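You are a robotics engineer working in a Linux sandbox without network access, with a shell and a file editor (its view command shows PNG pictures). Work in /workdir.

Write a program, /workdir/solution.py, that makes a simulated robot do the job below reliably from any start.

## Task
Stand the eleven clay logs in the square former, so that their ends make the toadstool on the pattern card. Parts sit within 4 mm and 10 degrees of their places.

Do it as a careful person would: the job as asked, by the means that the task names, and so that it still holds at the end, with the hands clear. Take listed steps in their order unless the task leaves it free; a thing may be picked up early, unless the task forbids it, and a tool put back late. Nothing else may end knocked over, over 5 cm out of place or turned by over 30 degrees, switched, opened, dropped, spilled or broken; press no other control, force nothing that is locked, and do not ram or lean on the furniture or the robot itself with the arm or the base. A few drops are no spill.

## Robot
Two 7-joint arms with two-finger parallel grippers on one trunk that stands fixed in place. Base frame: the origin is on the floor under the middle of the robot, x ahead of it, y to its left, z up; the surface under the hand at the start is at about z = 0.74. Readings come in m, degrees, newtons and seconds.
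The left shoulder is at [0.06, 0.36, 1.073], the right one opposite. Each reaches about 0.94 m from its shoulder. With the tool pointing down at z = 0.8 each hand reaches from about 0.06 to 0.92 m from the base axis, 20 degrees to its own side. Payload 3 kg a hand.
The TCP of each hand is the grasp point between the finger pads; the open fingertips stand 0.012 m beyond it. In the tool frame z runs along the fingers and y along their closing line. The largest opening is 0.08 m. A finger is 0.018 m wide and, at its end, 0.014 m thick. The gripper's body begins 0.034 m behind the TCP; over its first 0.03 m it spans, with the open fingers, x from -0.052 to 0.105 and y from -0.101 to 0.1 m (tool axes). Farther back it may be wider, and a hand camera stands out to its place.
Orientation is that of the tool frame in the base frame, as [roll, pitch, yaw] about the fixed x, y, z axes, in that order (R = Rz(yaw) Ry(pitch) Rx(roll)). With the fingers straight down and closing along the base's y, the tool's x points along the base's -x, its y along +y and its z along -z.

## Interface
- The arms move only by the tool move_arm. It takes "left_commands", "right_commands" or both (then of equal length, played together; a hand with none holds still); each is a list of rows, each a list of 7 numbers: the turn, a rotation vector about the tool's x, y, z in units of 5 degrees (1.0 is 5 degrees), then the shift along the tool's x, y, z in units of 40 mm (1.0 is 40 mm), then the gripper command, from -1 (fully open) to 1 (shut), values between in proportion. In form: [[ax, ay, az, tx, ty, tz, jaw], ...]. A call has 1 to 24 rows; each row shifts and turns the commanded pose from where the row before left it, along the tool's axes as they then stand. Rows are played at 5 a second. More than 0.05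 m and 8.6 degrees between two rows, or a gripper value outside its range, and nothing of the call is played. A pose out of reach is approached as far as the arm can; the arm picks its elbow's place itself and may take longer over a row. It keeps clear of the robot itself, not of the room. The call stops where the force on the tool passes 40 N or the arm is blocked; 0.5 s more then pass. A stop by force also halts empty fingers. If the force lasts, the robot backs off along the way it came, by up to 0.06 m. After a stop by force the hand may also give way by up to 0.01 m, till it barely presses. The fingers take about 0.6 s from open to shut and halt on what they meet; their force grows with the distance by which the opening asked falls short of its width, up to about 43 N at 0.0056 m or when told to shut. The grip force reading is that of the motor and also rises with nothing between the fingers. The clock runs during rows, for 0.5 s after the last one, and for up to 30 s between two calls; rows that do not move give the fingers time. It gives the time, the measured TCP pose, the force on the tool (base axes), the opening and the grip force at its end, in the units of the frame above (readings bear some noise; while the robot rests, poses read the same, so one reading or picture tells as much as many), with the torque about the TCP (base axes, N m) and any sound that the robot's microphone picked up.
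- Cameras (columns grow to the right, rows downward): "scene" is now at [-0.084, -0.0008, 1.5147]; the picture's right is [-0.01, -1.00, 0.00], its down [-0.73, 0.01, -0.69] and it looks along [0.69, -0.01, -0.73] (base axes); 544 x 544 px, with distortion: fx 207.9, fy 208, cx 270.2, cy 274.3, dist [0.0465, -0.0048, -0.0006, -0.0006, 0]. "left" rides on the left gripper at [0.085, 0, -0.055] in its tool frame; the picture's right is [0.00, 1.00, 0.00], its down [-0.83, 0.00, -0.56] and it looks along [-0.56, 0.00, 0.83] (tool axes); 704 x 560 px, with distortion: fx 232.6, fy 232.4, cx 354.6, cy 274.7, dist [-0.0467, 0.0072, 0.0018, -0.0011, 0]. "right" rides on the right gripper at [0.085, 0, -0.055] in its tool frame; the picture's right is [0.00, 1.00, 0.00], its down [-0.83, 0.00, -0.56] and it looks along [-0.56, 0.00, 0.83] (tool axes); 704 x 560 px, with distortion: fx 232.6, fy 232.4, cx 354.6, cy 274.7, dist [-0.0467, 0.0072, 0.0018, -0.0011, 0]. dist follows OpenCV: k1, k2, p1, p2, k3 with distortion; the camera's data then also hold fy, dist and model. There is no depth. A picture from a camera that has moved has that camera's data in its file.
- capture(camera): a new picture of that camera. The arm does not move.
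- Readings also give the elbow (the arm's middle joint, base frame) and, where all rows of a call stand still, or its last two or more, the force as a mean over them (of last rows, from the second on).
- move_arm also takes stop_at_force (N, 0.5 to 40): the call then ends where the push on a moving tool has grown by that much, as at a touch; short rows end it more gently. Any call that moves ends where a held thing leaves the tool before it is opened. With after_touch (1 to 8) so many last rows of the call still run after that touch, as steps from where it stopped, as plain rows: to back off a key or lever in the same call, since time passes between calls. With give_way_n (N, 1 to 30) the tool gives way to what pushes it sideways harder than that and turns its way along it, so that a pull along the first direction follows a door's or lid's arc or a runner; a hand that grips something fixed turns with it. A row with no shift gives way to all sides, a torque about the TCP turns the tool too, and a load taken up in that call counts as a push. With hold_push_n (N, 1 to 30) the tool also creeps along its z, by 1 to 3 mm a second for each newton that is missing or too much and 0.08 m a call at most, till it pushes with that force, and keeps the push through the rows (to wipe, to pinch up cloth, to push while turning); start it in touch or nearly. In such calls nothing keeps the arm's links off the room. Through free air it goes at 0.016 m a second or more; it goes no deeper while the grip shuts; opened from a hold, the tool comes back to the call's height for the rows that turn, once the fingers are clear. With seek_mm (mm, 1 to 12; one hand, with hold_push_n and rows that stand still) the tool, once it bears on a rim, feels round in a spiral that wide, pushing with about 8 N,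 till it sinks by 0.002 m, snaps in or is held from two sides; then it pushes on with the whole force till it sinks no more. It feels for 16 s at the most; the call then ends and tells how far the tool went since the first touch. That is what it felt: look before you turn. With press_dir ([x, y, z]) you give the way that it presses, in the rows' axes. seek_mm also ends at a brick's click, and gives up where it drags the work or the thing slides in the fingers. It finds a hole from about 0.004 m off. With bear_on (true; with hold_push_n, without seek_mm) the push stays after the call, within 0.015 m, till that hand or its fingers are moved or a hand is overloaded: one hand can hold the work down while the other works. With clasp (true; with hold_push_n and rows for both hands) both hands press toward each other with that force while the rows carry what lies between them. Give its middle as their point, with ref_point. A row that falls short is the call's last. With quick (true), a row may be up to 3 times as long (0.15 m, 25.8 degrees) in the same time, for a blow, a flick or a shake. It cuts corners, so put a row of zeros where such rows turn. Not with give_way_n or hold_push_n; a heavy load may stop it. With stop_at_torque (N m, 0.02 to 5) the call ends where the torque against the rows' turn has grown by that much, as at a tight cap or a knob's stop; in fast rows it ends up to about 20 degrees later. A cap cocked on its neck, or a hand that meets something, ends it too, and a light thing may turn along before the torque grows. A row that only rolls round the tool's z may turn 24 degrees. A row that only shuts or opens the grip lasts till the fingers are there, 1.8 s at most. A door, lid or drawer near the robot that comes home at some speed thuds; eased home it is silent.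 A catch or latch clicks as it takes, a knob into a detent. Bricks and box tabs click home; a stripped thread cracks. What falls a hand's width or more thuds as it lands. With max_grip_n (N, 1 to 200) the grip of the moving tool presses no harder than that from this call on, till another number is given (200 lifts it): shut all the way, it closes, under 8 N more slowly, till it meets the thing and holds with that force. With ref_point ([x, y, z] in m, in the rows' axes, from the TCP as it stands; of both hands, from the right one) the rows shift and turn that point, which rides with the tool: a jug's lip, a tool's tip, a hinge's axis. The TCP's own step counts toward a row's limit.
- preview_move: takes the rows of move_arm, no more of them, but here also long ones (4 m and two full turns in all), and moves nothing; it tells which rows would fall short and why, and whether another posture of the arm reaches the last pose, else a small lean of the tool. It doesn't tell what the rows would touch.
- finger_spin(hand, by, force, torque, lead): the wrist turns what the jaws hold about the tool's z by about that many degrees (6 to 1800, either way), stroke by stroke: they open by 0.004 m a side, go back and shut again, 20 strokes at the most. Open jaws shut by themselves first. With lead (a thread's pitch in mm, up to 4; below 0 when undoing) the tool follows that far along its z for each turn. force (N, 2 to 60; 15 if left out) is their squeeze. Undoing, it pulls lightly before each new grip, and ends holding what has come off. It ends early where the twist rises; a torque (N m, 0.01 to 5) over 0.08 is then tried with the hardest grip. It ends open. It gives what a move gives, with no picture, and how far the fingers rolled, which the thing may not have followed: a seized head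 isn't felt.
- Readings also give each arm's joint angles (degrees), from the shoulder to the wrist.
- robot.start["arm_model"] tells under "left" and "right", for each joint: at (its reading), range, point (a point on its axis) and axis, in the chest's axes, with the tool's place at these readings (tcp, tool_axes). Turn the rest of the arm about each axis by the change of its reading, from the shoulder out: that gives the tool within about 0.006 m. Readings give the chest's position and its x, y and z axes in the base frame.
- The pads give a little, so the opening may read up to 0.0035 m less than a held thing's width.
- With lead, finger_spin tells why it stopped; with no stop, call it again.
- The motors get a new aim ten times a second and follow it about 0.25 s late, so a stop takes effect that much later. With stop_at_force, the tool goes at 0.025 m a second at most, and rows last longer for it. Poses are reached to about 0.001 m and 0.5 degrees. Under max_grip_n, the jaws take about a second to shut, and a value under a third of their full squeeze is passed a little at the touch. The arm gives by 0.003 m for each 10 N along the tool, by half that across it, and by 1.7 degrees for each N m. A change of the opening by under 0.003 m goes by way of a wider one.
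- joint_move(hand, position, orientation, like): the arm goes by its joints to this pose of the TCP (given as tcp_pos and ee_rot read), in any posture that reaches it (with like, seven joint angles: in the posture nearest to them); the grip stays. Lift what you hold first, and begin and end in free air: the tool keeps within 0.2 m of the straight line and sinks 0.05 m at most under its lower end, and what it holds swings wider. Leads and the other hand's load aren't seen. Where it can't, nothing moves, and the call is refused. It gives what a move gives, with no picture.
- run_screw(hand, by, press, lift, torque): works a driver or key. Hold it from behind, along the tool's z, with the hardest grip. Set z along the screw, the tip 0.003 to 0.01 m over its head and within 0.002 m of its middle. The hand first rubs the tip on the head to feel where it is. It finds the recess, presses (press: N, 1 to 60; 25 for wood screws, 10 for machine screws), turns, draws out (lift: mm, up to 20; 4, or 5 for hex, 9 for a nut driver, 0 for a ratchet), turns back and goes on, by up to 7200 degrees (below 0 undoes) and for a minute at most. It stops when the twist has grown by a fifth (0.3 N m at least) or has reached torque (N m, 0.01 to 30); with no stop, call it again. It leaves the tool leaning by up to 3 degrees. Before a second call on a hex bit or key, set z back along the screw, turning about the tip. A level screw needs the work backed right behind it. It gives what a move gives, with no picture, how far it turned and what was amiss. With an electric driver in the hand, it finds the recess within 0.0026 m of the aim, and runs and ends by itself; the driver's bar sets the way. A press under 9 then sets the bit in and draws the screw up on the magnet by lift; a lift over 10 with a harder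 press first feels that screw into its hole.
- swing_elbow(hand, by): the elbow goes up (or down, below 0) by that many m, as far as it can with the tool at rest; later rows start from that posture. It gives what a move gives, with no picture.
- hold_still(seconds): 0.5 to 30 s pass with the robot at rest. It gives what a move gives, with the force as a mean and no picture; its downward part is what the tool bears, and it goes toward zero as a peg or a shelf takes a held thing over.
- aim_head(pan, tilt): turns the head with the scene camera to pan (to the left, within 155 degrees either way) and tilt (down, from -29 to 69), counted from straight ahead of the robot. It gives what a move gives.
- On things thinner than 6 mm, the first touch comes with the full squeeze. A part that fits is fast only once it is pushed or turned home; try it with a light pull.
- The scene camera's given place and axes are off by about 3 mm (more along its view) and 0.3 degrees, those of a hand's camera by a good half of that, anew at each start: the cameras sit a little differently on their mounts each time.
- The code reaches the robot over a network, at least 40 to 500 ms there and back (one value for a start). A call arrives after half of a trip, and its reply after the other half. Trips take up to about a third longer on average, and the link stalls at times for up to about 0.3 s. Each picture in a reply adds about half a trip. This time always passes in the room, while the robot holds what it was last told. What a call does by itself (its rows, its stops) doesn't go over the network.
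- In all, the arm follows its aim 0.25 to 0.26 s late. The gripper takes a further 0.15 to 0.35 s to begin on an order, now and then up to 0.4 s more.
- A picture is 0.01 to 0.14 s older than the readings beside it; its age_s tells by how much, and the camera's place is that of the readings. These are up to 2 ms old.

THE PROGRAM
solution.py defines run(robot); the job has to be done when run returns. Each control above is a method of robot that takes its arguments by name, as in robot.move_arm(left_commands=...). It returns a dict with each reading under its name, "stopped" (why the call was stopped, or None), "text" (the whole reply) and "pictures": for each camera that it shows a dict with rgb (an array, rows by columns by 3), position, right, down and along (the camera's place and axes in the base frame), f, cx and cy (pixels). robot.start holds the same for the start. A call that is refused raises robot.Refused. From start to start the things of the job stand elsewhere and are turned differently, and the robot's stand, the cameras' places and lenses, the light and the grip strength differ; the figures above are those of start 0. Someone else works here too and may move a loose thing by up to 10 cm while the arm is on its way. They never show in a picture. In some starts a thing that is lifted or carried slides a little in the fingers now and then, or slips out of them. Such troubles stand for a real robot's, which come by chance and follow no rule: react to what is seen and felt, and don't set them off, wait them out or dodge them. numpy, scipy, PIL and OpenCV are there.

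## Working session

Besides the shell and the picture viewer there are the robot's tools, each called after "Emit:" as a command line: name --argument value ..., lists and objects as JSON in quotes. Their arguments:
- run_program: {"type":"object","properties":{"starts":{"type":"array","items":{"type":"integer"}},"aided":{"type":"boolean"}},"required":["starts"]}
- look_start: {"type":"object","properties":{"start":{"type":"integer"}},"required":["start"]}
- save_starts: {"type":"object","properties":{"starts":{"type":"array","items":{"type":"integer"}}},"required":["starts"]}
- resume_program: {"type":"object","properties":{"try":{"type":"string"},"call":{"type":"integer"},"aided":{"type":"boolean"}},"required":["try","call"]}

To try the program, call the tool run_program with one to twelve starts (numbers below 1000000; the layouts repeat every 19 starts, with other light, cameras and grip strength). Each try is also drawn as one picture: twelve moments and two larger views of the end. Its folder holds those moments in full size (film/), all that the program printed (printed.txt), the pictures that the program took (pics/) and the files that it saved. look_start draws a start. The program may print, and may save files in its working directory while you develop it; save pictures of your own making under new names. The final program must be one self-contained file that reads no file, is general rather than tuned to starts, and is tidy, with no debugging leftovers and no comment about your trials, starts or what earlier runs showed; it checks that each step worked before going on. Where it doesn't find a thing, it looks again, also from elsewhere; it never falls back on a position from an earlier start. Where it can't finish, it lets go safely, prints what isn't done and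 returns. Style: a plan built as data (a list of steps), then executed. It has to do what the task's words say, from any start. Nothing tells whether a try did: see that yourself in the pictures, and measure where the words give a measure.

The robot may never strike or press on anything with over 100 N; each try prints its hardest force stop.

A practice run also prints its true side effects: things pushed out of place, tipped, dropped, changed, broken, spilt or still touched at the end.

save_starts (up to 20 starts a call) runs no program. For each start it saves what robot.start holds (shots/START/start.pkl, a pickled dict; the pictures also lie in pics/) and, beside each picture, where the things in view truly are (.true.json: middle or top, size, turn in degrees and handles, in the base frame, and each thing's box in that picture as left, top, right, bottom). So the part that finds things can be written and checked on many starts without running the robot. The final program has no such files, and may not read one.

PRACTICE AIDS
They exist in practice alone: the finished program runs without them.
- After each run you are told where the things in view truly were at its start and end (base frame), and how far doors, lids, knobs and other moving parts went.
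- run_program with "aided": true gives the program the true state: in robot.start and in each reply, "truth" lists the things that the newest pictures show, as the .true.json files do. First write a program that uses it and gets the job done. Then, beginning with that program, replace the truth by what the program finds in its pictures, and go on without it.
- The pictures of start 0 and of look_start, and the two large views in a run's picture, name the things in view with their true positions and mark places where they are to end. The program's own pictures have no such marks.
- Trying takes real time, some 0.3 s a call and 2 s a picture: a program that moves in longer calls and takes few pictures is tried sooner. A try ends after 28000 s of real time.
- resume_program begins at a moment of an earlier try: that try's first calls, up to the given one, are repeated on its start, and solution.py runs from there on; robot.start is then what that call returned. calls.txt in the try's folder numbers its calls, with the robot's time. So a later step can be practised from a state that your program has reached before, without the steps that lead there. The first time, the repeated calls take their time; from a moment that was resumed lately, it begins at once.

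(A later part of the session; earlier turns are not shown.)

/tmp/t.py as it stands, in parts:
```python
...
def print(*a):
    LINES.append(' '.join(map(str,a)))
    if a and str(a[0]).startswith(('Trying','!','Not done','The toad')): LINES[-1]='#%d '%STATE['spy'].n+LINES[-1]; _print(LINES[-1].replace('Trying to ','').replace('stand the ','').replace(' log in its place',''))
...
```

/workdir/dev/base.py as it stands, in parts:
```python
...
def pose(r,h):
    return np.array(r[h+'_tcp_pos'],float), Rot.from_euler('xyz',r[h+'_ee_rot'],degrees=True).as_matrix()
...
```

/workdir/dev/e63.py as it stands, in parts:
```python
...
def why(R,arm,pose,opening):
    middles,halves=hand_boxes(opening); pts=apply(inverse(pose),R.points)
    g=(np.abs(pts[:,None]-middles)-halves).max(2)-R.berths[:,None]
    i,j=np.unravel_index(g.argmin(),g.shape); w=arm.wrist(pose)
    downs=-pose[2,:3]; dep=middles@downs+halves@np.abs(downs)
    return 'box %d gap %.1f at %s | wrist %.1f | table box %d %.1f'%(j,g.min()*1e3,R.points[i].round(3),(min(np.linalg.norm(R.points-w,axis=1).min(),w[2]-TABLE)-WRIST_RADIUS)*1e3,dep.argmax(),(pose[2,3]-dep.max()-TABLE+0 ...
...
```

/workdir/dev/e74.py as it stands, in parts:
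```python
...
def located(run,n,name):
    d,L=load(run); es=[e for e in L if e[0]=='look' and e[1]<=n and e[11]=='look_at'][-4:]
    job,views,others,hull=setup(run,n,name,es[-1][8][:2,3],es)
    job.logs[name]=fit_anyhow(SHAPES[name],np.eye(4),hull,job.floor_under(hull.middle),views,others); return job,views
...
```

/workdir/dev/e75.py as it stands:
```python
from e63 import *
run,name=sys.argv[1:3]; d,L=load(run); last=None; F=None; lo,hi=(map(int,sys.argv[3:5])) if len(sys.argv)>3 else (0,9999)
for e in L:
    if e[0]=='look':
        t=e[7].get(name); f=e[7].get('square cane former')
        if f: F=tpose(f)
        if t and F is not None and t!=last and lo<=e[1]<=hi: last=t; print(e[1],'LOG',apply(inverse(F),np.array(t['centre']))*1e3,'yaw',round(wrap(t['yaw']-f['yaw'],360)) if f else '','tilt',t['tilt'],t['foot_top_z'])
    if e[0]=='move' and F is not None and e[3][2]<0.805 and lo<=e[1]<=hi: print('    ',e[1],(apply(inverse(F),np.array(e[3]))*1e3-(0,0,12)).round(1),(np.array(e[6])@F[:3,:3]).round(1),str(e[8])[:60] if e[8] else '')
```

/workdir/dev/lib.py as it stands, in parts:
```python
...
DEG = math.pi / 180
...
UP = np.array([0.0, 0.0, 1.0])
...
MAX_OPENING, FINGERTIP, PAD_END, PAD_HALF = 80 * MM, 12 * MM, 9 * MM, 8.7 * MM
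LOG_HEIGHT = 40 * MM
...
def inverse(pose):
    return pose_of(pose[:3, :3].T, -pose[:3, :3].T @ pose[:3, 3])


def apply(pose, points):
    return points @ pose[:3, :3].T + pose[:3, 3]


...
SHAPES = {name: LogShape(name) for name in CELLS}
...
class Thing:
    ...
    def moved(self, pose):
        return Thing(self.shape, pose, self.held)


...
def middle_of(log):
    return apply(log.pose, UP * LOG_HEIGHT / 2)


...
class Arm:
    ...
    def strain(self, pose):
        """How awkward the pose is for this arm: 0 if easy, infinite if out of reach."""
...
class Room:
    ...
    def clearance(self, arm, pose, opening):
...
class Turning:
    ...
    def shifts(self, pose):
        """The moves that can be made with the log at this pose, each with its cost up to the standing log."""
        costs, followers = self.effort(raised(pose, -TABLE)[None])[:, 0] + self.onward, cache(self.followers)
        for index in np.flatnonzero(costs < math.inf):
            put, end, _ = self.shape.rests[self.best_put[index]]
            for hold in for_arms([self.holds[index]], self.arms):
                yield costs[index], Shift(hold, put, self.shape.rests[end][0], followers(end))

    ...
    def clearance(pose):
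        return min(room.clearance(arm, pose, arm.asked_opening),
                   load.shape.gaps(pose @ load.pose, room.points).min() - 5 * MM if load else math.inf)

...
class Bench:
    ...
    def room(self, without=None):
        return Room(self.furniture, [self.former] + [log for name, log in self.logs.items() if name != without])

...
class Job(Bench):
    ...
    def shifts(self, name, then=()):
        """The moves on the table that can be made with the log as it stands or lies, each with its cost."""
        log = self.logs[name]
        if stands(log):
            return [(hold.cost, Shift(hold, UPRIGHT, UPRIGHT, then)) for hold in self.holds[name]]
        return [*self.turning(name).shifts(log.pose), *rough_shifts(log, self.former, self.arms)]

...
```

Emit:
run_program --starts '[120,123,124,125,126,127]' --aided true

```text
start 120: the program ran to its end; ended at 997 s after 426 calls; force stops 0; side effects: none; picture: runs/051_start120/film.png
truly, at the start (base frame, m): square cane former middle [0.69, -0.019, 0.756], turned -111.0 degrees; dark green clay log middle [0.689, -0.149, 0.76], turned 179.0 degrees; light green clay log middle [0.68, -0.204, 0.76], turned 66.0 degrees; small blue clay log middle [0.554, 0.088, 0.76], turned -13.0 degrees; cream clay log middle [0.683, -0.279, 0.76], turned 28.0 degrees; large blue clay log middle [0.762, -0.358, 0.76], turned -47.0 degrees; brown clay log middle [0.531, -0.166, 0.76], turned 145.0 degrees; small red clay log middle [0.824, -0.171, 0.76], turned 78.0 degrees; large red clay log middle [0.837, -0.015, 0.76], turned 156.0 degrees; medium red clay log middle [0.539, -0.005, 0.76], turned 142.0 degrees; yellow clay log middle [0.73, 0.114, 0.76], turned 49.0 degrees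; curved blue clay log middle [0.606, -0.16, 0.76], turned 93.0 degrees; picket fence middle [0.702, 0.307, 0.755], turned -84.0 degrees; blue garden seat middle [0.649, 0.31, 0.755], turned -102.0 degrees; picket fence middle [0.749, 0.307, 0.755], turned -95.0 degrees; stone well middle [0.587, 0.31, 0.75], turned -90.0 degrees
truly, at the end (base frame, m): square cane former middle [0.69, -0.019, 0.756], turned -111.0 degrees; dark green clay log middle [0.689, -0.149, 0.76], turned 179.0 degrees; light green clay log middle [0.68, -0.204, 0.76], turned 66.0 degrees; small blue clay log middle [0.714, -0.02, 0.77], turned 158.0 degrees; cream clay log middle [0.7, -0.006, 0.77], turned 158.0 degrees; large blue clay log middle [0.674, -0.004, 0.77], turned 159.0 degrees; brown clay log middle [0.688, -0.02, 0.77], turned 159.0 degrees; small red clay log middle [0.707, -0.047, 0.77], turned 159.0 degrees; large red clay log middle [0.683, -0.04, 0.77], turned 159.0 degrees; medium red clay log middle [0.665, -0.03, 0.77], turned 159.0 degrees; yellow clay log middle [0.73, 0.114, 0.76], turned 49.0 degrees; curved blue clay log middle [0.606, -0.16, 0.76], turned 93.0 degrees; garden base middle [0.632, 0.562, 0.753], turned -90.0 degrees; baking pin middle [0.672, -0.435, 0.818], turned -90.0 degrees; tiny orange toadstool middle [0.482, 0.447, 0.758], turned -90.0 degrees; baking pin middle [0.722, -0.435, 0.818], turned -90.0 degrees
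#66 ! dropped cream 1.0 8
#67 cream: the cream log slipped out of the fingers.
#75 ! blockers cream ['large red', 'brown']
#89 ! blockers cream ['brown']
#103 ! draw cream [ 0.707 -0.004  0.759] [ 0.726 -0.035  0.759]
#109 ! tip_up cream True
#122 have no log astray in the former or hemmed in: the fingers have no room at the cream log.
#127 have no log astray in the former or hemmed in: the fingers met something at the cream log.
#235 ! dropped medium red 0.7 8
#236 medium red: the medium red log slipped out of the fingers.
#361 ! dropped large blue 0.9 8
#362 large blue: the large blue log slipped out of the fingers.
#426 The toadstool stands in the former.

start 123: the program ran to its end; ended at 1476 s after 600 calls; force stops 0; side effects: cane sky small is still touched; picture: runs/051_start123/film.png
truly, at the start (base frame, m): square cane former middle [0.738, 0.1, 0.756], turned -114.0 degrees; dark green clay log middle [0.503, -0.25, 0.76], turned -166.0 degrees; light green clay log middle [0.597, 0.179, 0.76], turned 148.0 degrees; small blue clay log middle [0.778, -0.027, 0.76], turned 140.0 degrees; cream clay log middle [0.665, -0.159, 0.76], turned 43.0 degrees; large blue clay log middle [0.673, -0.27, 0.76], turned -141.0 degrees; brown clay log middle [0.466, -0.062, 0.76], turned 83.0 degrees; small red clay log middle [0.603, 0.011, 0.76], turned -114.0 degrees; large red clay log middle [0.546, -0.001, 0.76], turned 69.0 degrees; medium red clay log middle [0.677, -0.096, 0.76], turned -63.0 degrees; yellow clay log middle [0.479, 0.085, 0.76], turned 133.0 degrees; curved blue clay log middle [0.725, -0.225, 0.76], turned 103.0 degrees; stone well middle [0.537, 0.36, 0.75], turned -90.0 degrees; tiny purple toadstool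 middle [0.469, 0.362, 0.758], turned -90.0 degrees; blue garden seat middle [0.599, 0.36, 0.755], turned -102.0 degrees; baking pin middle [0.622, -0.385, 0.818], turned -90.0 degrees
truly, at the end (base frame, m): square cane former middle [0.74, 0.104, 0.756], turned -111.0 degrees; dark green clay log middle [0.503, -0.25, 0.76], turned -166.0 degrees; light green clay log middle [0.597, 0.179, 0.76], turned 148.0 degrees; small blue clay log middle [0.486, 0.176, 0.76], turned 31.0 degrees; cream clay log middle [0.728, 0.112, 0.77], turned -111.0 degrees; large blue clay log middle [0.673, -0.27, 0.76], turned -141.0 degrees; brown clay log middle [0.741, 0.103, 0.77], turned -112.0 degrees; small red clay log middle [0.767, 0.121, 0.77], turned -111.0 degrees; large red clay log middle [0.761, 0.097, 0.77], turned -111.0 degrees; medium red clay log middle [0.75, 0.078, 0.77], turned -111.0 degrees; yellow clay log middle [0.479, 0.085, 0.76], turned 133.0 degrees; curved blue clay log middle [0.725, -0.225, 0.76], turned 103.0 degrees; tiny purple toadstool middle [0.469, 0.362, 0.758], turned -90.0 degrees; stone well middle [0.537, 0.36, 0.75], turned -90.0 degrees; tiny yellow toadstool middle [0.482, 0.427, 0.758], turned -90.0 degrees; orange snail middle [0.546, 0.433, 0.756], turned -70.0 degrees
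e red: the large red log slipped out of the fingers.
#89 have no log astray in the former or hemmed in: the fingers have no room at the brown log.
#89 ! draw brown [0.741 0.101 0.756] [0.736 0.066 0.756]
#94 ! tip_up brown True
#103 ! draw brown [0.733 0.075 0.759] [0.731 0.062 0.759]
#107 ! tip_up brown True
#116 ! draw brown [0.736 0.075 0.758] [0.746 0.097 0.758]
#121 ! tip_up brown True
#136 ! tip_up brown True
#152 ! ends brown lean 180 true tilt 180
#181 ! ends brown lean 180 true tilt 180
#212 ! ends brown lean 180 true tilt 180
#262 ! ends brown lean 0 true tilt 0
#367 ! dropped medium red 0.9 15
#368 medium red: the medium red log slipped out of the fingers.
#453 ! dropped small blue 0.9 15
#455 small blue: the small blue log slipped out of the fingers.
#525 small blue: the fingers met something at the small blue log.
#539 small blue: the fingers met something at the small blue log.
#553 small blue: the fingers met something at the small blue log.
#594 ! ends small blue lean 0 true tilt 0
Traceback (most recent call last):
  File "solution.py", line 2047, in run
    try: _run(spy)
         ~~~~^^^^^
  File "solution.py", line 1967, in run
    execute(plan, robot.Refused)
    ~~~~~~~^^^^^^^^^^^^^^^^^^^^^
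  File "solution.py", line 1955, in execute
    step.act()
    ~~~~~~~~^^
  File "solution.py", line 1890, in advance
    self.set_in()
    ~~~~~~~~~~~^^
  File "solution.py", line 2005, in g
    r=f(self,*a,**k)
  File "solution.py", line 1847, in set_in
    self.travel(arm, tool(entry, LOG_TOPS + 8 * MM))
    ~~~~~~~~~~~^^^^^^^^^^^^^^^^^^^^^^^^^^^^^^^^^^^^^
  File "solution.py", line 2066, in _drop_travel
    return _travel(job,arm,goal)
  File "solution.py", line 1360, in travel
    arrived = self.go_to(arm, goal)
  File "solution.py", line 1339, in go_to
    return self.move(arm, *way, rest=3)
           ~~~~~~~~~^^^^^^^^^^^^^^^^^^^
  File "solution.py", line 1321, in move
    reached = arm.move(*poses, **options)
  File "solution.py", line 938, in move
    self.play(self.course(self.aim, poses, step) + [goal] * rest, **options)
    ~~~~~~~~~^^^^^^^^^^^^^^^^^^^^^^^^^^^^^^^^^^^^^^^^^^^^^^^^^^^^^^^^^^^^^^^
  File "solution.py", line 924, in play
    self.read(self.robot.move_arm(**{f"{self.hand}_commands": rows[first:first + 24]}, **options))
              ~~~~~~~~~~~~~~~~~~~^^^^^^^^^^^^^^^^^^^^^^^^^^^^^^^^^^^^^^^^^^^^^^^^^^^^^^^^^^^^^^^^
  File "solution.py", line 1989, in move_arm
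    assert s.n<CAP,'cap'
           ^^^^^^^
AssertionError: cap

start 124: the program ran to its end; ended at 800 s after 294 calls; force stops 0; side effects: none; picture: runs/051_start124/film.png
truly, at the start (base frame, m): square cane former middle [0.643, -0.013, 0.756], turned 101.0 degrees; dark green clay log middle [0.489, -0.109, 0.76], turned -13.0 degrees; light green clay log middle [0.557, 0.124, 0.76], turned 54.0 degrees; small blue clay log middle [0.756, -0.048, 0.76], turned 24.0 degrees; cream clay log middle [0.726, -0.155, 0.76], turned -122.0 degrees; large blue clay log middle [0.801, -0.27, 0.76], turned 154.0 degrees; brown clay log middle [0.531, -0.046, 0.76], turned -62.0 degrees; small red clay log middle [0.761, 0.008, 0.76], turned 123.0 degrees; large red clay log middle [0.527, 0.219, 0.76], turned -129.0 degrees; medium red clay log middle [0.634, 0.097, 0.76], turned -85.0 degrees; yellow clay log middle [0.424, 0.067, 0.76], turned 106.0 degrees; curved blue clay log middle [0.622, -0.125, 0.76], turned 54.0 degrees; baking pin middle [0.622, -0.385, 0.818], turned -90.0 degrees; baking pin middle [0.672, -0.385, 0.818], turned -90.0 degrees; baking pin middle [0.722, -0.385, 0.818], turned -90.0 degrees; drilled pin block middle [0.672, -0.385, 0.754], turned -90.0 degrees
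truly, at the end (base frame, m): square cane former middle [0.643, -0.013, 0.756], turned 101.0 degrees; dark green clay log middle [0.489, -0.109, 0.76], turned -13.0 degrees; light green clay log middle [0.557, 0.124, 0.76], turned 54.0 degrees; small blue clay log middle [0.756, -0.048, 0.76], turned 24.0 degrees; cream clay log middle [0.726, -0.155, 0.76], turned -122.0 degrees; large blue clay log middle [0.801, -0.27, 0.76], turned 154.0 degrees; brown clay log middle [0.643, -0.014, 0.756], turned -30.0 degrees; small red clay log middle [0.761, 0.008, 0.76], turned 123.0 degrees; large red clay log middle [0.482, 0.153, 0.752], turned 178.0 degrees; medium red clay log middle [0.634, 0.097, 0.76], turned -85.0 degrees; yellow clay log middle [0.424, 0.067, 0.76], turned 106.0 degrees; curved blue clay log middle [0.622, -0.125, 0.76], turned 54.0 degrees; garden base middle [0.582, 0.612, 0.753], turned -90.0 degrees; rose arch middle [0.605, 0.434, 0.768], turned -82.0 degrees; steel baking rack middle [0.672, -0.535, 0.763], turned -90.0 degrees; orange snail middle [0.546, 0.434, 0.756], turned -70.0 degrees
#38 large red: the light green log is not as it was.
#57 ! dropped large red 1.0 8
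#58 large red: the large red log slipped out of the fingers.
#100 ! draw brown [ 0.646 -0.005  0.757] [0.647 0.022 0.757]
#107 ! tip_up brown True
#116 ! draw brown [0.652 0.006 0.757] [0.649 0.024 0.757]
#120 ! tip_up brown True
#129 ! draw brown [0.652 0.006 0.757] [ 0.657 -0.014  0.757]
#133 ! tip_up brown True
#142 ! draw brown [0.653 0.004 0.757] [0.649 0.023 0.757]
#146 ! tip_up brown True
#155 ! draw brown [0.652 0.006 0.757] [0.649 0.023 0.757]
#159 ! tip_up brown True
#168 ! draw brown [0.652 0.005 0.757] [ 0.657 -0.014  0.757]
#172 ! tip_up brown True
#186 have no log astray in the former or hemmed in: the fingers met something at the brown log.
#201 have no log astray in the former or hemmed in: the fingers met something at the brown log.
#215 have no log astray in the former or hemmed in: the fingers have no room at the brown log.
#215 ! draw brown [0.652 0.005 0.757] [0.649 0.023 0.757]
#221 ! tip_up brown True
#230 ! draw brown [0.653 0.005 0.757] [0.649 0.023 0.757]
#234 ! tip_up brown True
#243 ! draw brown [0.652 0.006 0.757] [ 0.657 -0.014  0.757]
#247 ! tip_up brown True
#256 ! blockers brown []
#256 have no log astray in the former or hemmed in: no grip reaches the brown log.
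#265 ! blockers brown []
#265 have no log astray in the former or hemmed in: no grip reaches the brown log.
#274 ! blockers brown []
#274 have no log astray in the former or hemmed in: no grip reaches the brown log.
#283 ! blockers brown []
#283 have no log astray in the former or hemmed in: no grip reaches the brown log.
#294 Not done: have no log astray in the former or hemmed in; brown; large red; cream; small red; medium red; small blue; large blue; check the finished picture.

start 125: the program ran to its end; ended at 985 s after 436 calls; force stops 0; side effects: none; picture: runs/051_start125/film.png
truly, at the start (base frame, m): square cane former middle [0.688, -0.001, 0.756], turned -67.0 degrees; dark green clay log middle [0.629, 0.15, 0.76], turned -38.0 degrees; light green clay log middle [0.825, -0.097, 0.76], turned 74.0 degrees; small blue clay log middle [0.802, -0.02, 0.76], turned 41.0 degrees; cream clay log middle [0.748, 0.174, 0.76], turned 82.0 degrees; large blue clay log middle [0.566, 0.04, 0.76], turned 2.0 degrees; brown clay log middle [0.737, 0.114, 0.76], turned -179.0 degrees; small red clay log middle [0.712, 0.287, 0.76], turned -92.0 degrees; large red clay log middle [0.817, 0.271, 0.76], turned -59.0 degrees; medium red clay log middle [0.473, 0.08, 0.76], turned 61.0 degrees; yellow clay log middle [0.576, 0.09, 0.76], turned -82.0 degrees; curved blue clay log middle [0.709, -0.111, 0.76], turned -82.0 degrees; tiny purple toadstool middle [0.519, 0.412, 0.758], turned -90.0 degrees; baking pin middle [0.672, -0.335, 0.818], turned -90.0 degrees; baking pin middle [0.722, -0.335, 0.818], turned -90.0 degrees; stone well middle [0.587, 0.41, 0.75], turned -90.0 degrees
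truly, at the end (base frame, m): square cane former middle [0.688, -0.001, 0.756], turned -67.0 degrees; dark green clay log middle [0.629, 0.15, 0.76], turned -38.0 degrees; light green clay log middle [0.825, -0.097, 0.76], turned 74.0 degrees; small blue clay log middle [0.671, 0.016, 0.77], turned -67.0 degrees; cream clay log middle [0.672, -0.003, 0.77], turned -67.0 degrees; large blue clay log middle [0.688, -0.024, 0.77], turned -67.0 degrees; brown clay log middle [0.689, 0.0, 0.77], turned -68.0 degrees; small red clay log middle [0.695, 0.03, 0.77], turned -68.0 degrees; large red clay log middle [0.707, 0.008, 0.77], turned -67.0 degrees; medium red clay log middle [0.713, -0.013, 0.77], turned -67.0 degrees; yellow clay log middle [0.576, 0.09, 0.76], turned -82.0 degrees; curved blue clay log middle [0.709, -0.111, 0.76], turned -82.0 degrees; tiny yellow toadstool middle [0.532, 0.477, 0.758], turned -90.0 degrees; rose arch middle [0.655, 0.484, 0.768], turned -82.0 degrees; orange snail middle [0.596, 0.483, 0.756], turned -70.0 degrees; tiny orange toadstool middle [0.482, 0.547, 0.758], turned -90.0 degrees
#44 ! dropped large red 1.0 20
#45 large red: the large red log slipped out of the fingers.
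#132 ! dropped cream 1.0 8
#134 cream: the cream log slipped out of the fingers.
#142 ! blockers cream ['brown', 'large red']
#155 ! draw cream [0.659 0.003 0.758] [ 0.675 -0.033  0.758]
#171 ! blockers cream ['large red']
#184 ! draw cream [ 0.671 -0.037  0.759] [ 0.692 -0.039  0.759]
#189 ! tip_up cream True
#284 ! dropped small red 0.9 8
#285 small red: the small red log slipped out of the fingers.
#327 small red: the large blue log is not as it was.
#339 small red: the large blue log is not as it was.
#436 The toadstool stands in the former.

start 126: the program ran to its end; ended at 960 s after 346 calls; force stops 0; side effects: none; picture: runs/051_start126/film.png
truly, at the start (base frame, m): square cane former middle [0.626, -0.081, 0.756], turned 13.0 degrees; dark green clay log middle [0.647, -0.354, 0.76], turned 108.0 degrees; light green clay log middle [0.664, 0.029, 0.76], turned 21.0 degrees; small blue clay log middle [0.483, 0.051, 0.76], turned -127.0 degrees; cream clay log middle [0.745, -0.044, 0.76], turned -153.0 degrees; large blue clay log middle [0.729, -0.193, 0.76], turned -104.0 degrees; brown clay log middle [0.715, 0.034, 0.76], turned -69.0 degrees; small red clay log middle [0.558, -0.18, 0.76], turned 76.0 degrees; large red clay log middle [0.477, -0.104, 0.76], turned -68.0 degrees; medium red clay log middle [0.628, -0.274, 0.76], turned -98.0 degrees; yellow clay log middle [0.592, 0.024, 0.76], turned -167.0 degrees; curved blue clay log middle [0.51, -0.181, 0.76], turned 35.0 degrees; blue garden seat middle [0.599, 0.26, 0.755], turned -102.0 degrees; picket fence middle [0.652, 0.257, 0.755], turned -84.0 degrees; rose arch middle [0.605, 0.334, 0.768], turned -82.0 degrees; stone well middle [0.537, 0.26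, 0.75], turned -90.0 degrees
truly, at the end (base frame, m): square cane former middle [0.628, -0.078, 0.756], turned 11.0 degrees; dark green clay log middle [0.647, -0.354, 0.76], turned 108.0 degrees; light green clay log middle [0.664, 0.029, 0.76], turned 21.0 degrees; small blue clay log middle [0.602, -0.07, 0.763], turned -163.0 degrees; cream clay log middle [0.615, -0.103, 0.772], turned -59.0 degrees; large blue clay log middle [0.729, -0.193, 0.76], turned -104.0 degrees; brown clay log middle [0.627, -0.074, 0.77], turned -91.0 degrees; small red clay log middle [0.644, -0.05, 0.77], turned -89.0 degrees; large red clay log middle [0.647, -0.075, 0.77], turned -90.0 degrees; medium red clay log middle [0.644, -0.097, 0.77], turned -91.0 degrees; yellow clay log middle [0.592, 0.024, 0.76], turned -167.0 degrees; curved blue clay log middle [0.51, -0.181, 0.76], turned 35.0 degrees; baking pin middle [0.622, -0.485, 0.818], turned -90.0 degrees; baking pin middle [0.672, -0.485, 0.818], turned -90.0 degrees; garden base middle [0.582, 0.512, 0.753], turned -90.0 degrees; baking pin middle [0.722, -0.485, 0.818], turned -90.0 degrees
#77 small red: the small red log has moved in the fingers.
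#111 ! dropped medium red 0.9 8
#112 medium red: the medium red log slipped out of the fingers.
#134 medium red: the medium red log is not as it was.
#242 ! dropped small blue 0.9 20
#243 small blue: the small blue log slipped out of the fingers.
#261 ! draw small blue [ 0.601 -0.059  0.758] [ 0.591 -0.048  0.758]
#281 have no log astray in the former or hemmed in: the small blue log is not as wide in the fingers as it should be.
#299 ! blockers cream ['large red', 'medium red', 'small blue', 'small red', 'brown']
#299 ! blockers small blue ['brown', 'cream', 'medium red', 'small red', 'large red']
#299 have no log astray in the former or hemmed in: no grip reaches the cream log.
#308 ! blockers cream ['large red', 'medium red', 'small blue', 'small red', 'brown']
#316 have no log astray in the former or hemmed in: the brown log slipped out of the fingers.
#334 ! blockers cream ['medium red', 'brown', 'small blue', 'small red', 'large red']
#334 ! blockers small blue ['brown', 'cream', 'medium red', 'small red', 'large red']
#334 have no log astray in the former or hemmed in: no grip reaches the cream log.
#346 Not done: have no log astray in the former or hemmed in; cream; small blue; large blue; check the finished picture.

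start 127: the program ran to its end; ended at 936 s after 397 calls; force stops 0; side effects: none; picture: runs/051_start127/film.png
truly, at the start (base frame, m): square cane former middle [0.7, -0.086, 0.756], turned 154.0 degrees; dark green clay log middle [0.517, 0.005, 0.76], turned -40.0 degrees; light green clay log middle [0.582, 0.116, 0.76], turned 74.0 degrees; small blue clay log middle [0.635, 0.134, 0.76], turned 88.0 degrees; cream clay log middle [0.567, -0.118, 0.76], turned -148.0 degrees; large blue clay log middle [0.692, -0.29, 0.76], turned 157.0 degrees; brown clay log middle [0.453, -0.164, 0.76], turned 14.0 degrees; small red clay log middle [0.538, -0.3, 0.76], turned 80.0 degrees; large red clay log middle [0.455, 0.008, 0.76], turned -95.0 degrees; medium red clay log middle [0.53, -0.191, 0.76], turned -21.0 degrees; yellow clay log middle [0.752, 0.066, 0.76], turned -66.0 degrees; curved blue clay log middle [0.703, -0.227, 0.76], turned -159.0 degrees; baking pin middle [0.622, -0.485, 0.818], turned -90.0 degrees; baking pin middle [0.672, -0.485, 0.818], turned -90.0 degrees; baking pin middle [0.722, -0.485, 0.818], turned -90.0 degrees; drilled pin block middle [0.672, -0.485, 0.754], turned -90.0 degrees
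truly, at the end (base frame, m): square cane former middle [0.7, -0.086, 0.756], turned 154.0 degrees; dark green clay log middle [0.517, 0.005, 0.76], turned -40.0 degrees; light green clay log middle [0.582, 0.116, 0.76], turned 74.0 degrees; small blue clay log middle [0.703, -0.062, 0.77], turned -116.0 degrees; cream clay log middle [0.689, -0.075, 0.77], turned -115.0 degrees; large blue clay log middle [0.685, -0.099, 0.77], turned -115.0 degrees; brown clay log middle [0.701, -0.089, 0.77], turned -115.0 degrees; small red clay log middle [0.728, -0.072, 0.77], turned -117.0 degrees; large red clay log middle [0.72, -0.095, 0.77], turned -115.0 degrees; medium red clay log middle [0.709, -0.114, 0.77], turned -115.0 degrees; yellow clay log middle [0.752, 0.066, 0.76], turned -66.0 degrees; curved blue clay log middle [0.703, -0.227, 0.76], turned -159.0 degrees; baking pin middle [0.622, -0.485, 0.818], turned -90.0 degrees; baking pin middle [0.672, -0.485, 0.818], turned -90.0 degrees; garden base middle [0.582, 0.512, 0.753], turned -90.0 degrees; baking pin middle [0.722, -0.485, 0.818], turned -90.0 degrees
#64 ! dropped cream 0.7 20
#65 cream: the cream log slipped out of the fingers.
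#172 ! dropped medium red 0.9 20
#173 medium red: the medium red log slipped out of the fingers.
#263 ! dropped small blue 1.0 15
#265 small blue: the small blue log slipped out of the fingers.
#353 ! ends small blue lean 0 true tilt 0
#397 The toadstool stands in the former.
```

```bash
cd /workdir/dev && export OMP_NUM_THREADS=1 && grep -v "former 0\|forget" ../runs/051_start124/log.txt | sed -n '/#58 /,/#215 /p' | cut -c1-190; python e75.py 051_start124 brown 60 215 | cut -c1-100; cat > e77.py <<'E'
from e74 import *
print(np.ptp(SHAPES['brown'].outline,axis=0))
for run,n in (('051_start124',100),('051_start124',116),('051_start124',181)):
    job,views=located(run,n,'brown'); log=job.logs['brown']; P=inverse(job.former.pose)@log.pose
    print(run,n,'mid',middle_of(log.moved(P))*1e3,'axis',P[:3,2],'up',P[2,:3]); C=apply(P,log.shape.corners)*1e3; print('   ',C.min(0),C.max(0))
    R=job.room(); out=[]
    for c,s in job.shifts('brown'):
        h=s.hold; T=log.pose@h.tool
        if abs(h.width-LOG_HEIGHT)<1e-6 and h.arm.strain(T)<99: out.append((round(R.clearance(h.arm,T,h.width+.005)*1e3,1),round(c,1),h.arm.hand,round(math.asin(-T[2,0])/DEG),str(apply(inverse(job.former.pose),apply(T,UP*FINGERTIP))*1e3),why(R,h.arm,T,h.width+.005)))
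    for o in sorted(out,reverse=True)[:6]: print('   ',*o)
E
python e77.py
```

```text
#58 Trying to stand the large red log in its place: the large red log slipped out of the fingers.
   #66 measure brown 4 0.05 err centre [ 5.8 10.   7.4] tilt 66 vs 1 at (-0.3 0.3 0.4|0.3 0.6 0.4)
   #66 measure large red 4 0.18 err centre [18.6 -8.8 -1.7] tilt 109 vs 0 at (-2.7 -1.7 -0.7|-0.1 0.3 0.2)
#66 identify red [ 0.643 -0.012] 4 True 6s large red 0.64 centre [-0.1  0.2  0.5] tilt 109 vs 109
   #75 measure large red 4 0.64 err centre [-0.1  0.1  0.4] tilt 109 vs 110 at (4.9 -18.0 29.7|121.5 -47.4 -85.2)
   #75 measure brown 4 0.09 err centre [5.6 9.9 7.1] tilt 66 vs 1 at (-0.2 0.1 0.1|0.1 0.6 0.1)
#75 identify brown [ 0.643 -0.012] 4 True 5s brown 0.67 centre [-0.4  0.   0.4] tilt 66 vs 67
   #77 preview 4 every row is in reach
#77 pick large red right rough cost 9.6 pitch -12 roll -2 w 36.0 closing [ 0.71  0.71 -0.  ] put lean 90 put pitch -32
   #79 measure large red 1 0.86 err centre [-0.4  0.4 -0.1] tilt 109 vs 109 at (4.2 -18.1 29.1|120.4 -48.1 -85.0)
   width 36.1 (-0.3 0.3 0.0|0.0 0.0 0.0)
   #84 held 0.84  change (1.1 -0.7 -0.6|-1.3 1.3 -2.5) err centre [-0.3 -0.4 -0.5] tilt 91 vs 90 at (-172.3 -148.6 54.2|104.3 -47.4 -110.3)
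   #86 STOP stopped in row 7 (right hand): touch [0.4872, 0.1382, 0.7675] [0.4, -0.2, -0.4] []
   #91 joint_move right [-37.2, 2.4, 16.8, 124.3, -0.9, 53.7, -19.7] [-37.2, 2.4, 16.8, 124.3, -0.9, 53.7, -19.7] [0.5656, -0.5492, 1.0156] None
#100 identify red [0.485 0.152] 4 True 1s large red 0.73 centre [ 0.  -0.4 -0.3] tilt 90 vs 90
#100 ! draw brown [ 0.646 -0.005  0.757] [0.647 0.022 0.757]
   #102 joint_move left [48.0, 8.3, -69.7, 123.0, 9.6, 54.2, -26.8] [-12.7, 2.6, -7.8, 123.5, 0.4, 53.6, -20.5] [0.5704, 0.5502, 1.019] None
   #104 STOP stopped in row 13 (right hand): touch [0.6386, -0.0209, 0.7859] [0.9, -0.5, 0.4] []
#107 ! tip_up brown True
#116 identify brown [ 0.643 -0.012] 4 True 3s brown 0.82 centre [ 0.1 -0.4 -0.7] tilt 88 vs 89
#116 ! draw brown [0.652 0.006 0.757] [0.649 0.024 0.757]
#120 ! tip_up brown True
#129 identify brown [ 0.643 -0.013] 4 True 1s brown 0.86 centre [-0.4  0.3 -0.5] tilt 90 vs 90
#129 ! draw brown [0.652 0.006 0.757] [ 0.657 -0.014  0.757]
   #131 STOP stopped in row 14 (right hand): touch [0.6425, -0.0117, 0.7737] [-0.7, 0.3, 1.3] []
#133 ! tip_up brown True
#142 identify brown [ 0.643 -0.012] 4 True 1s brown 0.85 centre [-0.2  0.5 -0.5] tilt 90 vs 90
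#142 ! draw brown [0.653 0.004 0.757] [0.649 0.023 0.757]
   #144 STOP stopped in row 14 (right hand): touch [0.6426, -0.0139, 0.7737] [-0.5, 0.0, 0.9] []
   #145 STOP stopped in row 8 (right hand): touch [0.6412, -0.0054, 0.7736] [-0.9, -0.1, 1.7] []
#146 ! tip_up brown True
#155 identify brown [ 0.643 -0.012] 4 True 1s brown 0.84 centre [-0.5  0.2 -0.5] tilt 90 vs 90
#155 ! draw brown [0.652 0.006 0.757] [0.649 0.023 0.757]
   #158 STOP stopped in row 11 (right hand): touch [0.6405, 0.0001, 0.7735] [0.2, 0.5, 0.4] []
#159 ! tip_up brown True
#168 identify brown [ 0.643 -0.013] 4 True 1s brown 0.83 centre [-0.5  0.1 -0.5] tilt 90 vs 90
#168 ! draw brown [0.652 0.005 0.757] [ 0.657 -0.014  0.757]
   #171 STOP stopped in row 8 (right hand): touch [0.6448, -0.0187, 0.7738] [0.0, -0.1, 1.2] []
#172 ! tip_up brown True
#181 identify brown [ 0.643 -0.012] 4 True 1s brown 0.87 centre [-0.2 -0.4 -0.5] tilt 90 vs 90
   #182 preview 3 every row is in reach
#182 pick brown right rough cost 1.6 pitch 10 roll -0 w 40.0 closing [0. 0. 1.] put lean 90 put pitch 10
   #184 measure brown 1 0.86 err centre [-0.1 -0.4 -0.5] tilt 90 vs 90 at (-13.8 10.9 6.7|84.3 37.1 37.1)
   #185 STOP stopped in row 2 (right hand): touch [0.6475, -0.0139, 0.7817] [-0.5, -0.1, 0.1] []
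#186 Trying to have no log astray in the former or hemmed in: the fingers met something at the brown log.
#195 identify brown [ 0.643 -0.013] 4 True 1s brown 0.85 centre [ 0.  -0.4 -0.5] tilt 90 vs 90
   #196 preview 6 every row is in reach
#196 pick brown right rough cost 1.6 pitch -10 roll 0 w 40.0 closing [-0. -0. -1.] put lean 90 put pitch -10
   #199 measure brown 1 0.84 err centre [-0.3 -0.1 -0.5] tilt 90 vs 90 at (-13.5 10.9 6.7|84.3 37.2 37.2)
   #200 STOP stopped in row 2 (right hand): touch [0.6453, -0.0158, 0.7827] [-0.2, -0.1, -0.3] []
#201 Trying to have no log astray in the former or hemmed in: the fingers met something at the brown log.
#209 identify brown [ 0.643 -0.012] 4 True 1s brown 0.86 centre [-0.3 -0.3 -0.5] tilt 90 vs 90
   #212 preview 6 every row is in reach
#212 pick brown left rough cost 1.6 pitch 10 roll -0 w 40.0 closing [0. 0. 1.] put lean 90 put pitch 10
   #215 measure brown 1 0.88 err centre [-1.1  0.3 -0.5] tilt 90 vs 90 at (-14.4 10.2 6.7|84.3 37.2 37.2)
60 LOG [-7.88  6.63 23.  ] yaw -128 tilt 66 [0.749, 0.776]
     80 [ 5.8 -4.4 35.5] [-0.4  0.1  1.2] 
     81 [ 6.6 -4.4 35.6] [-0.3 -0.  -0.7] 
     82 [ 6.8 -4.6 35.9] [ 0.5 -0.7 -0.3] 
84 LOG [-8.86  6.82 23.  ] yaw -126 tilt 66 [0.749, 0.776]
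     85 [176.5 125.   18. ] [ 0.3  1.2 -0.5] 
     86 [178.2 124.1  15.5] [-0.3 -0.4 -0.4] stopped in row 7 (right hand): the force on the tool ch
     87 [178.1 124.   15.6] [-0.2 -0.4  0.1] 
     103 [-8.9  8.7 44.8] [0.1 0.1 0.1] 
     104 [-6.9  5.8 33.9] [-0.7 -0.8  0.4] stopped in row 13 (right hand): the force on the tool cha
     105 [16.6 -0.6 24. ] [-4.6 -0.1  4.8] 
     106 [16.6 -0.5 23.6] [-4.  -0.6  3.8] 
110 LOG [ 2.15  0.6  17.  ] yaw -130 tilt 88 [0.748, 0.765]
     117 [ 0.5  2.1 34.1] [-0.2 -0.5  0.6] 
     118 [ 3.4  0.7 21.6] [-1.3  3.4  6.4] 
     119 [20.6 -0.  21.6] [-3.   0.4  6.3] 
     120 [20.3 -1.9 52.4] [ 0.7  0.6 -0.7] 
123 LOG [ 0.98 -0.19 16.  ] yaw -132 tilt 90 [0.75, 0.761]
     130 [ 0.   3.3 37.6] [-0.4  0.1  0.4] 
     131 [ 1.4  0.2 21.7] [0.4 0.6 1.3] stopped in row 14 (right hand): the force on the tool change
     132 [-15.7  -0.8  21.4] [4.2 2.4 7.7] 
     133 [-18.5   0.4  51.1] [0.1 0.6 0.3] 
136 LOG [-0.98  0.19 16.  ] yaw -131 tilt 90 [0.75, 0.762]
     143 [-1.1  0.6 35.5] [0.2 0.4 0.3] 
     144 [-0.8  0.6 21.7] [0.1 0.5 0.9] stopped in row 14 (right hand): the force on the tool change
     145 [ 7.8  0.3 21.6] [0.1 0.9 1.7] stopped in row 8 (right hand): the force on the tool changed
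149 LOG [ 0.98 -0.19 16.  ] yaw -132 tilt 90 [0.75, 0.761]
     156 [ 2.2  0.9 35.4] [-0.3 -0.7 -0.4] 
     157 [ 1.1  0.9 21.5] [-1.6  4.1  8.8] 
     158 [13.3 -0.  21.5] [ 0.5 -0.3  0.4] stopped in row 11 (right hand): the force on the tool cha
     169 [ 1.2  2.3 34.7] [ 0.1 -0.   1. ] 
     170 [ 1.3  0.9 21.6] [-2.1  5.2  7.4] 
     171 [-5.9 -0.7 21.8] [-0.1  0.   1.2] stopped in row 8 (right hand): the force on the tool chan
175 LOG [ 0.  0. 16.] yaw -132 tilt 90 [0.75, 0.761]
     185 [-1.7 -4.2 29.7] [-0.   0.5  0.1] stopped in row 2 (right hand): the force on the tool chan
     200 [-3.2 -1.7 30.7] [-0.1  0.2 -0.3] stopped in row 2 (right hand): the force on the tool chan
[0.06 0.01]
051_start124 100 mid [ 5.2  -1.61 33.96] axis [ 0.36 -0.71  0.6 ] up [ 0.6  -0.52  0.6 ]
    [-29.79 -22.4    0.66] [35.51 18.01 63.66]
    -2.5 44.0 left 7 [-0.35 -3.76 34.71] box 5 gap -2.5 at [0.68 0.02 0.77] | wrist 144.0 | table box 6 8.2
    -2.5 29.1 left -7 [-0.35 -3.76 34.71] box 2 gap -2.5 at [0.68 0.02 0.77] | wrist 144.0 | table box 6 8.2
    -3.4 28.2 left 1 [-0.99 -2.76 36.27] box 1 gap -3.4 at [0.68 0.01 0.77] | wrist 132.2 | table box 6 14.1
    -3.4 28.2 left -1 [-0.99 -2.76 36.27] box 4 gap -3.4 at [0.68 0.01 0.77] | wrist 132.2 | table box 6 14.1
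    -3.9 29.1 left 1 [10.53  1.14 34.05] box 1 gap -3.9 at [ 0.68 -0.    0.77] | wrist 130.1 | table box 6 11.9
    -3.9 29.1 left -1 [10.53  1.14 34.05] box 4 gap -3.9 at [ 0.68 -0.    0.77] | wrist 130.1 | table box 6 11.9
051_start124 116 mid [-1.47 -0.71 17.53] axis [ 0.76 -0.66  0.02] up [-0.06  1.    0.02]
    [-37.2  -37.43  10.1 ] [35.09 37.17 24.22]
    0.5 15.0 right 4 [-1.47 -0.71 17.53] box 4 gap 0.5 at [0.67 0.02 0.77] | wrist 145.0 | table box 3 19.3
    0.5 15.0 right -4 [-1.47 -0.71 17.53] box 1 gap 0.5 at [0.67 0.02 0.77] | wrist 145.0 | table box 0 19.3
    0.5 15.0 left 4 [-1.47 -0.71 17.53] box 4 gap 0.5 at [0.67 0.02 0.77] | wrist 145.3 | table box 3 19.3
    0.5 15.0 left -4 [-1.47 -0.71 17.53] box 1 gap 0.5 at [0.67 0.02 0.77] | wrist 145.3 | table box 0 19.3
    0.2 15.5 right 6 [ 2.43  3.8  18.19] box 1 gap 0.2 at [0.66 0.03 0.77] | wrist 141.7 | table box 0 19.5
    0.2 15.5 right -6 [ 2.43  3.8  18.19] box 4 gap 0.2 at [0.66 0.03 0.77] | wrist 141.7 | table box 3 19.5
051_start124 181 mid [ 0.69 -0.48 16.66] axis [ 0.74 -0.67  0.  ] up [-0.  1.  0.]
    [-35.43 -37.34  10.  ] [37.43 37.08 21.  ]
    1.2 15.4 right 10 [ 4.67  3.89 17.7 ] box 4 gap 1.2 at [ 0.61 -0.05  0.77] | wrist 134.1 | table box 3 19.1
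    1.2 15.4 right -10 [ 4.67  3.89 17.7 ] box 1 gap 1.2 at [ 0.61 -0.05  0.77] | wrist 134.1 | table box 0 19.1
    1.2 15.4 left 10 [ 4.67  3.89 17.7 ] box 4 gap 1.2 at [ 0.61 -0.05  0.77] | wrist 122.8 | table box 3 19.1
    1.2 15.4 left -10 [ 4.67  3.89 17.7 ] box 1 gap 1.2 at [ 0.61 -0.05  0.77] | wrist 122.8 | table box 0 19.1
    0.7 14.8 right 0 [-3.36 -4.91 16.66] box 4 gap 0.7 at [0.66 0.03 0.77] | wrist 143.7 | table box 0 19.7
    0.7 14.8 right 0 [-3.36 -4.91 16.66] box 1 gap 0.7 at [0.66 0.03 0.77] | wrist 143.7 | table box 3 19.7
```

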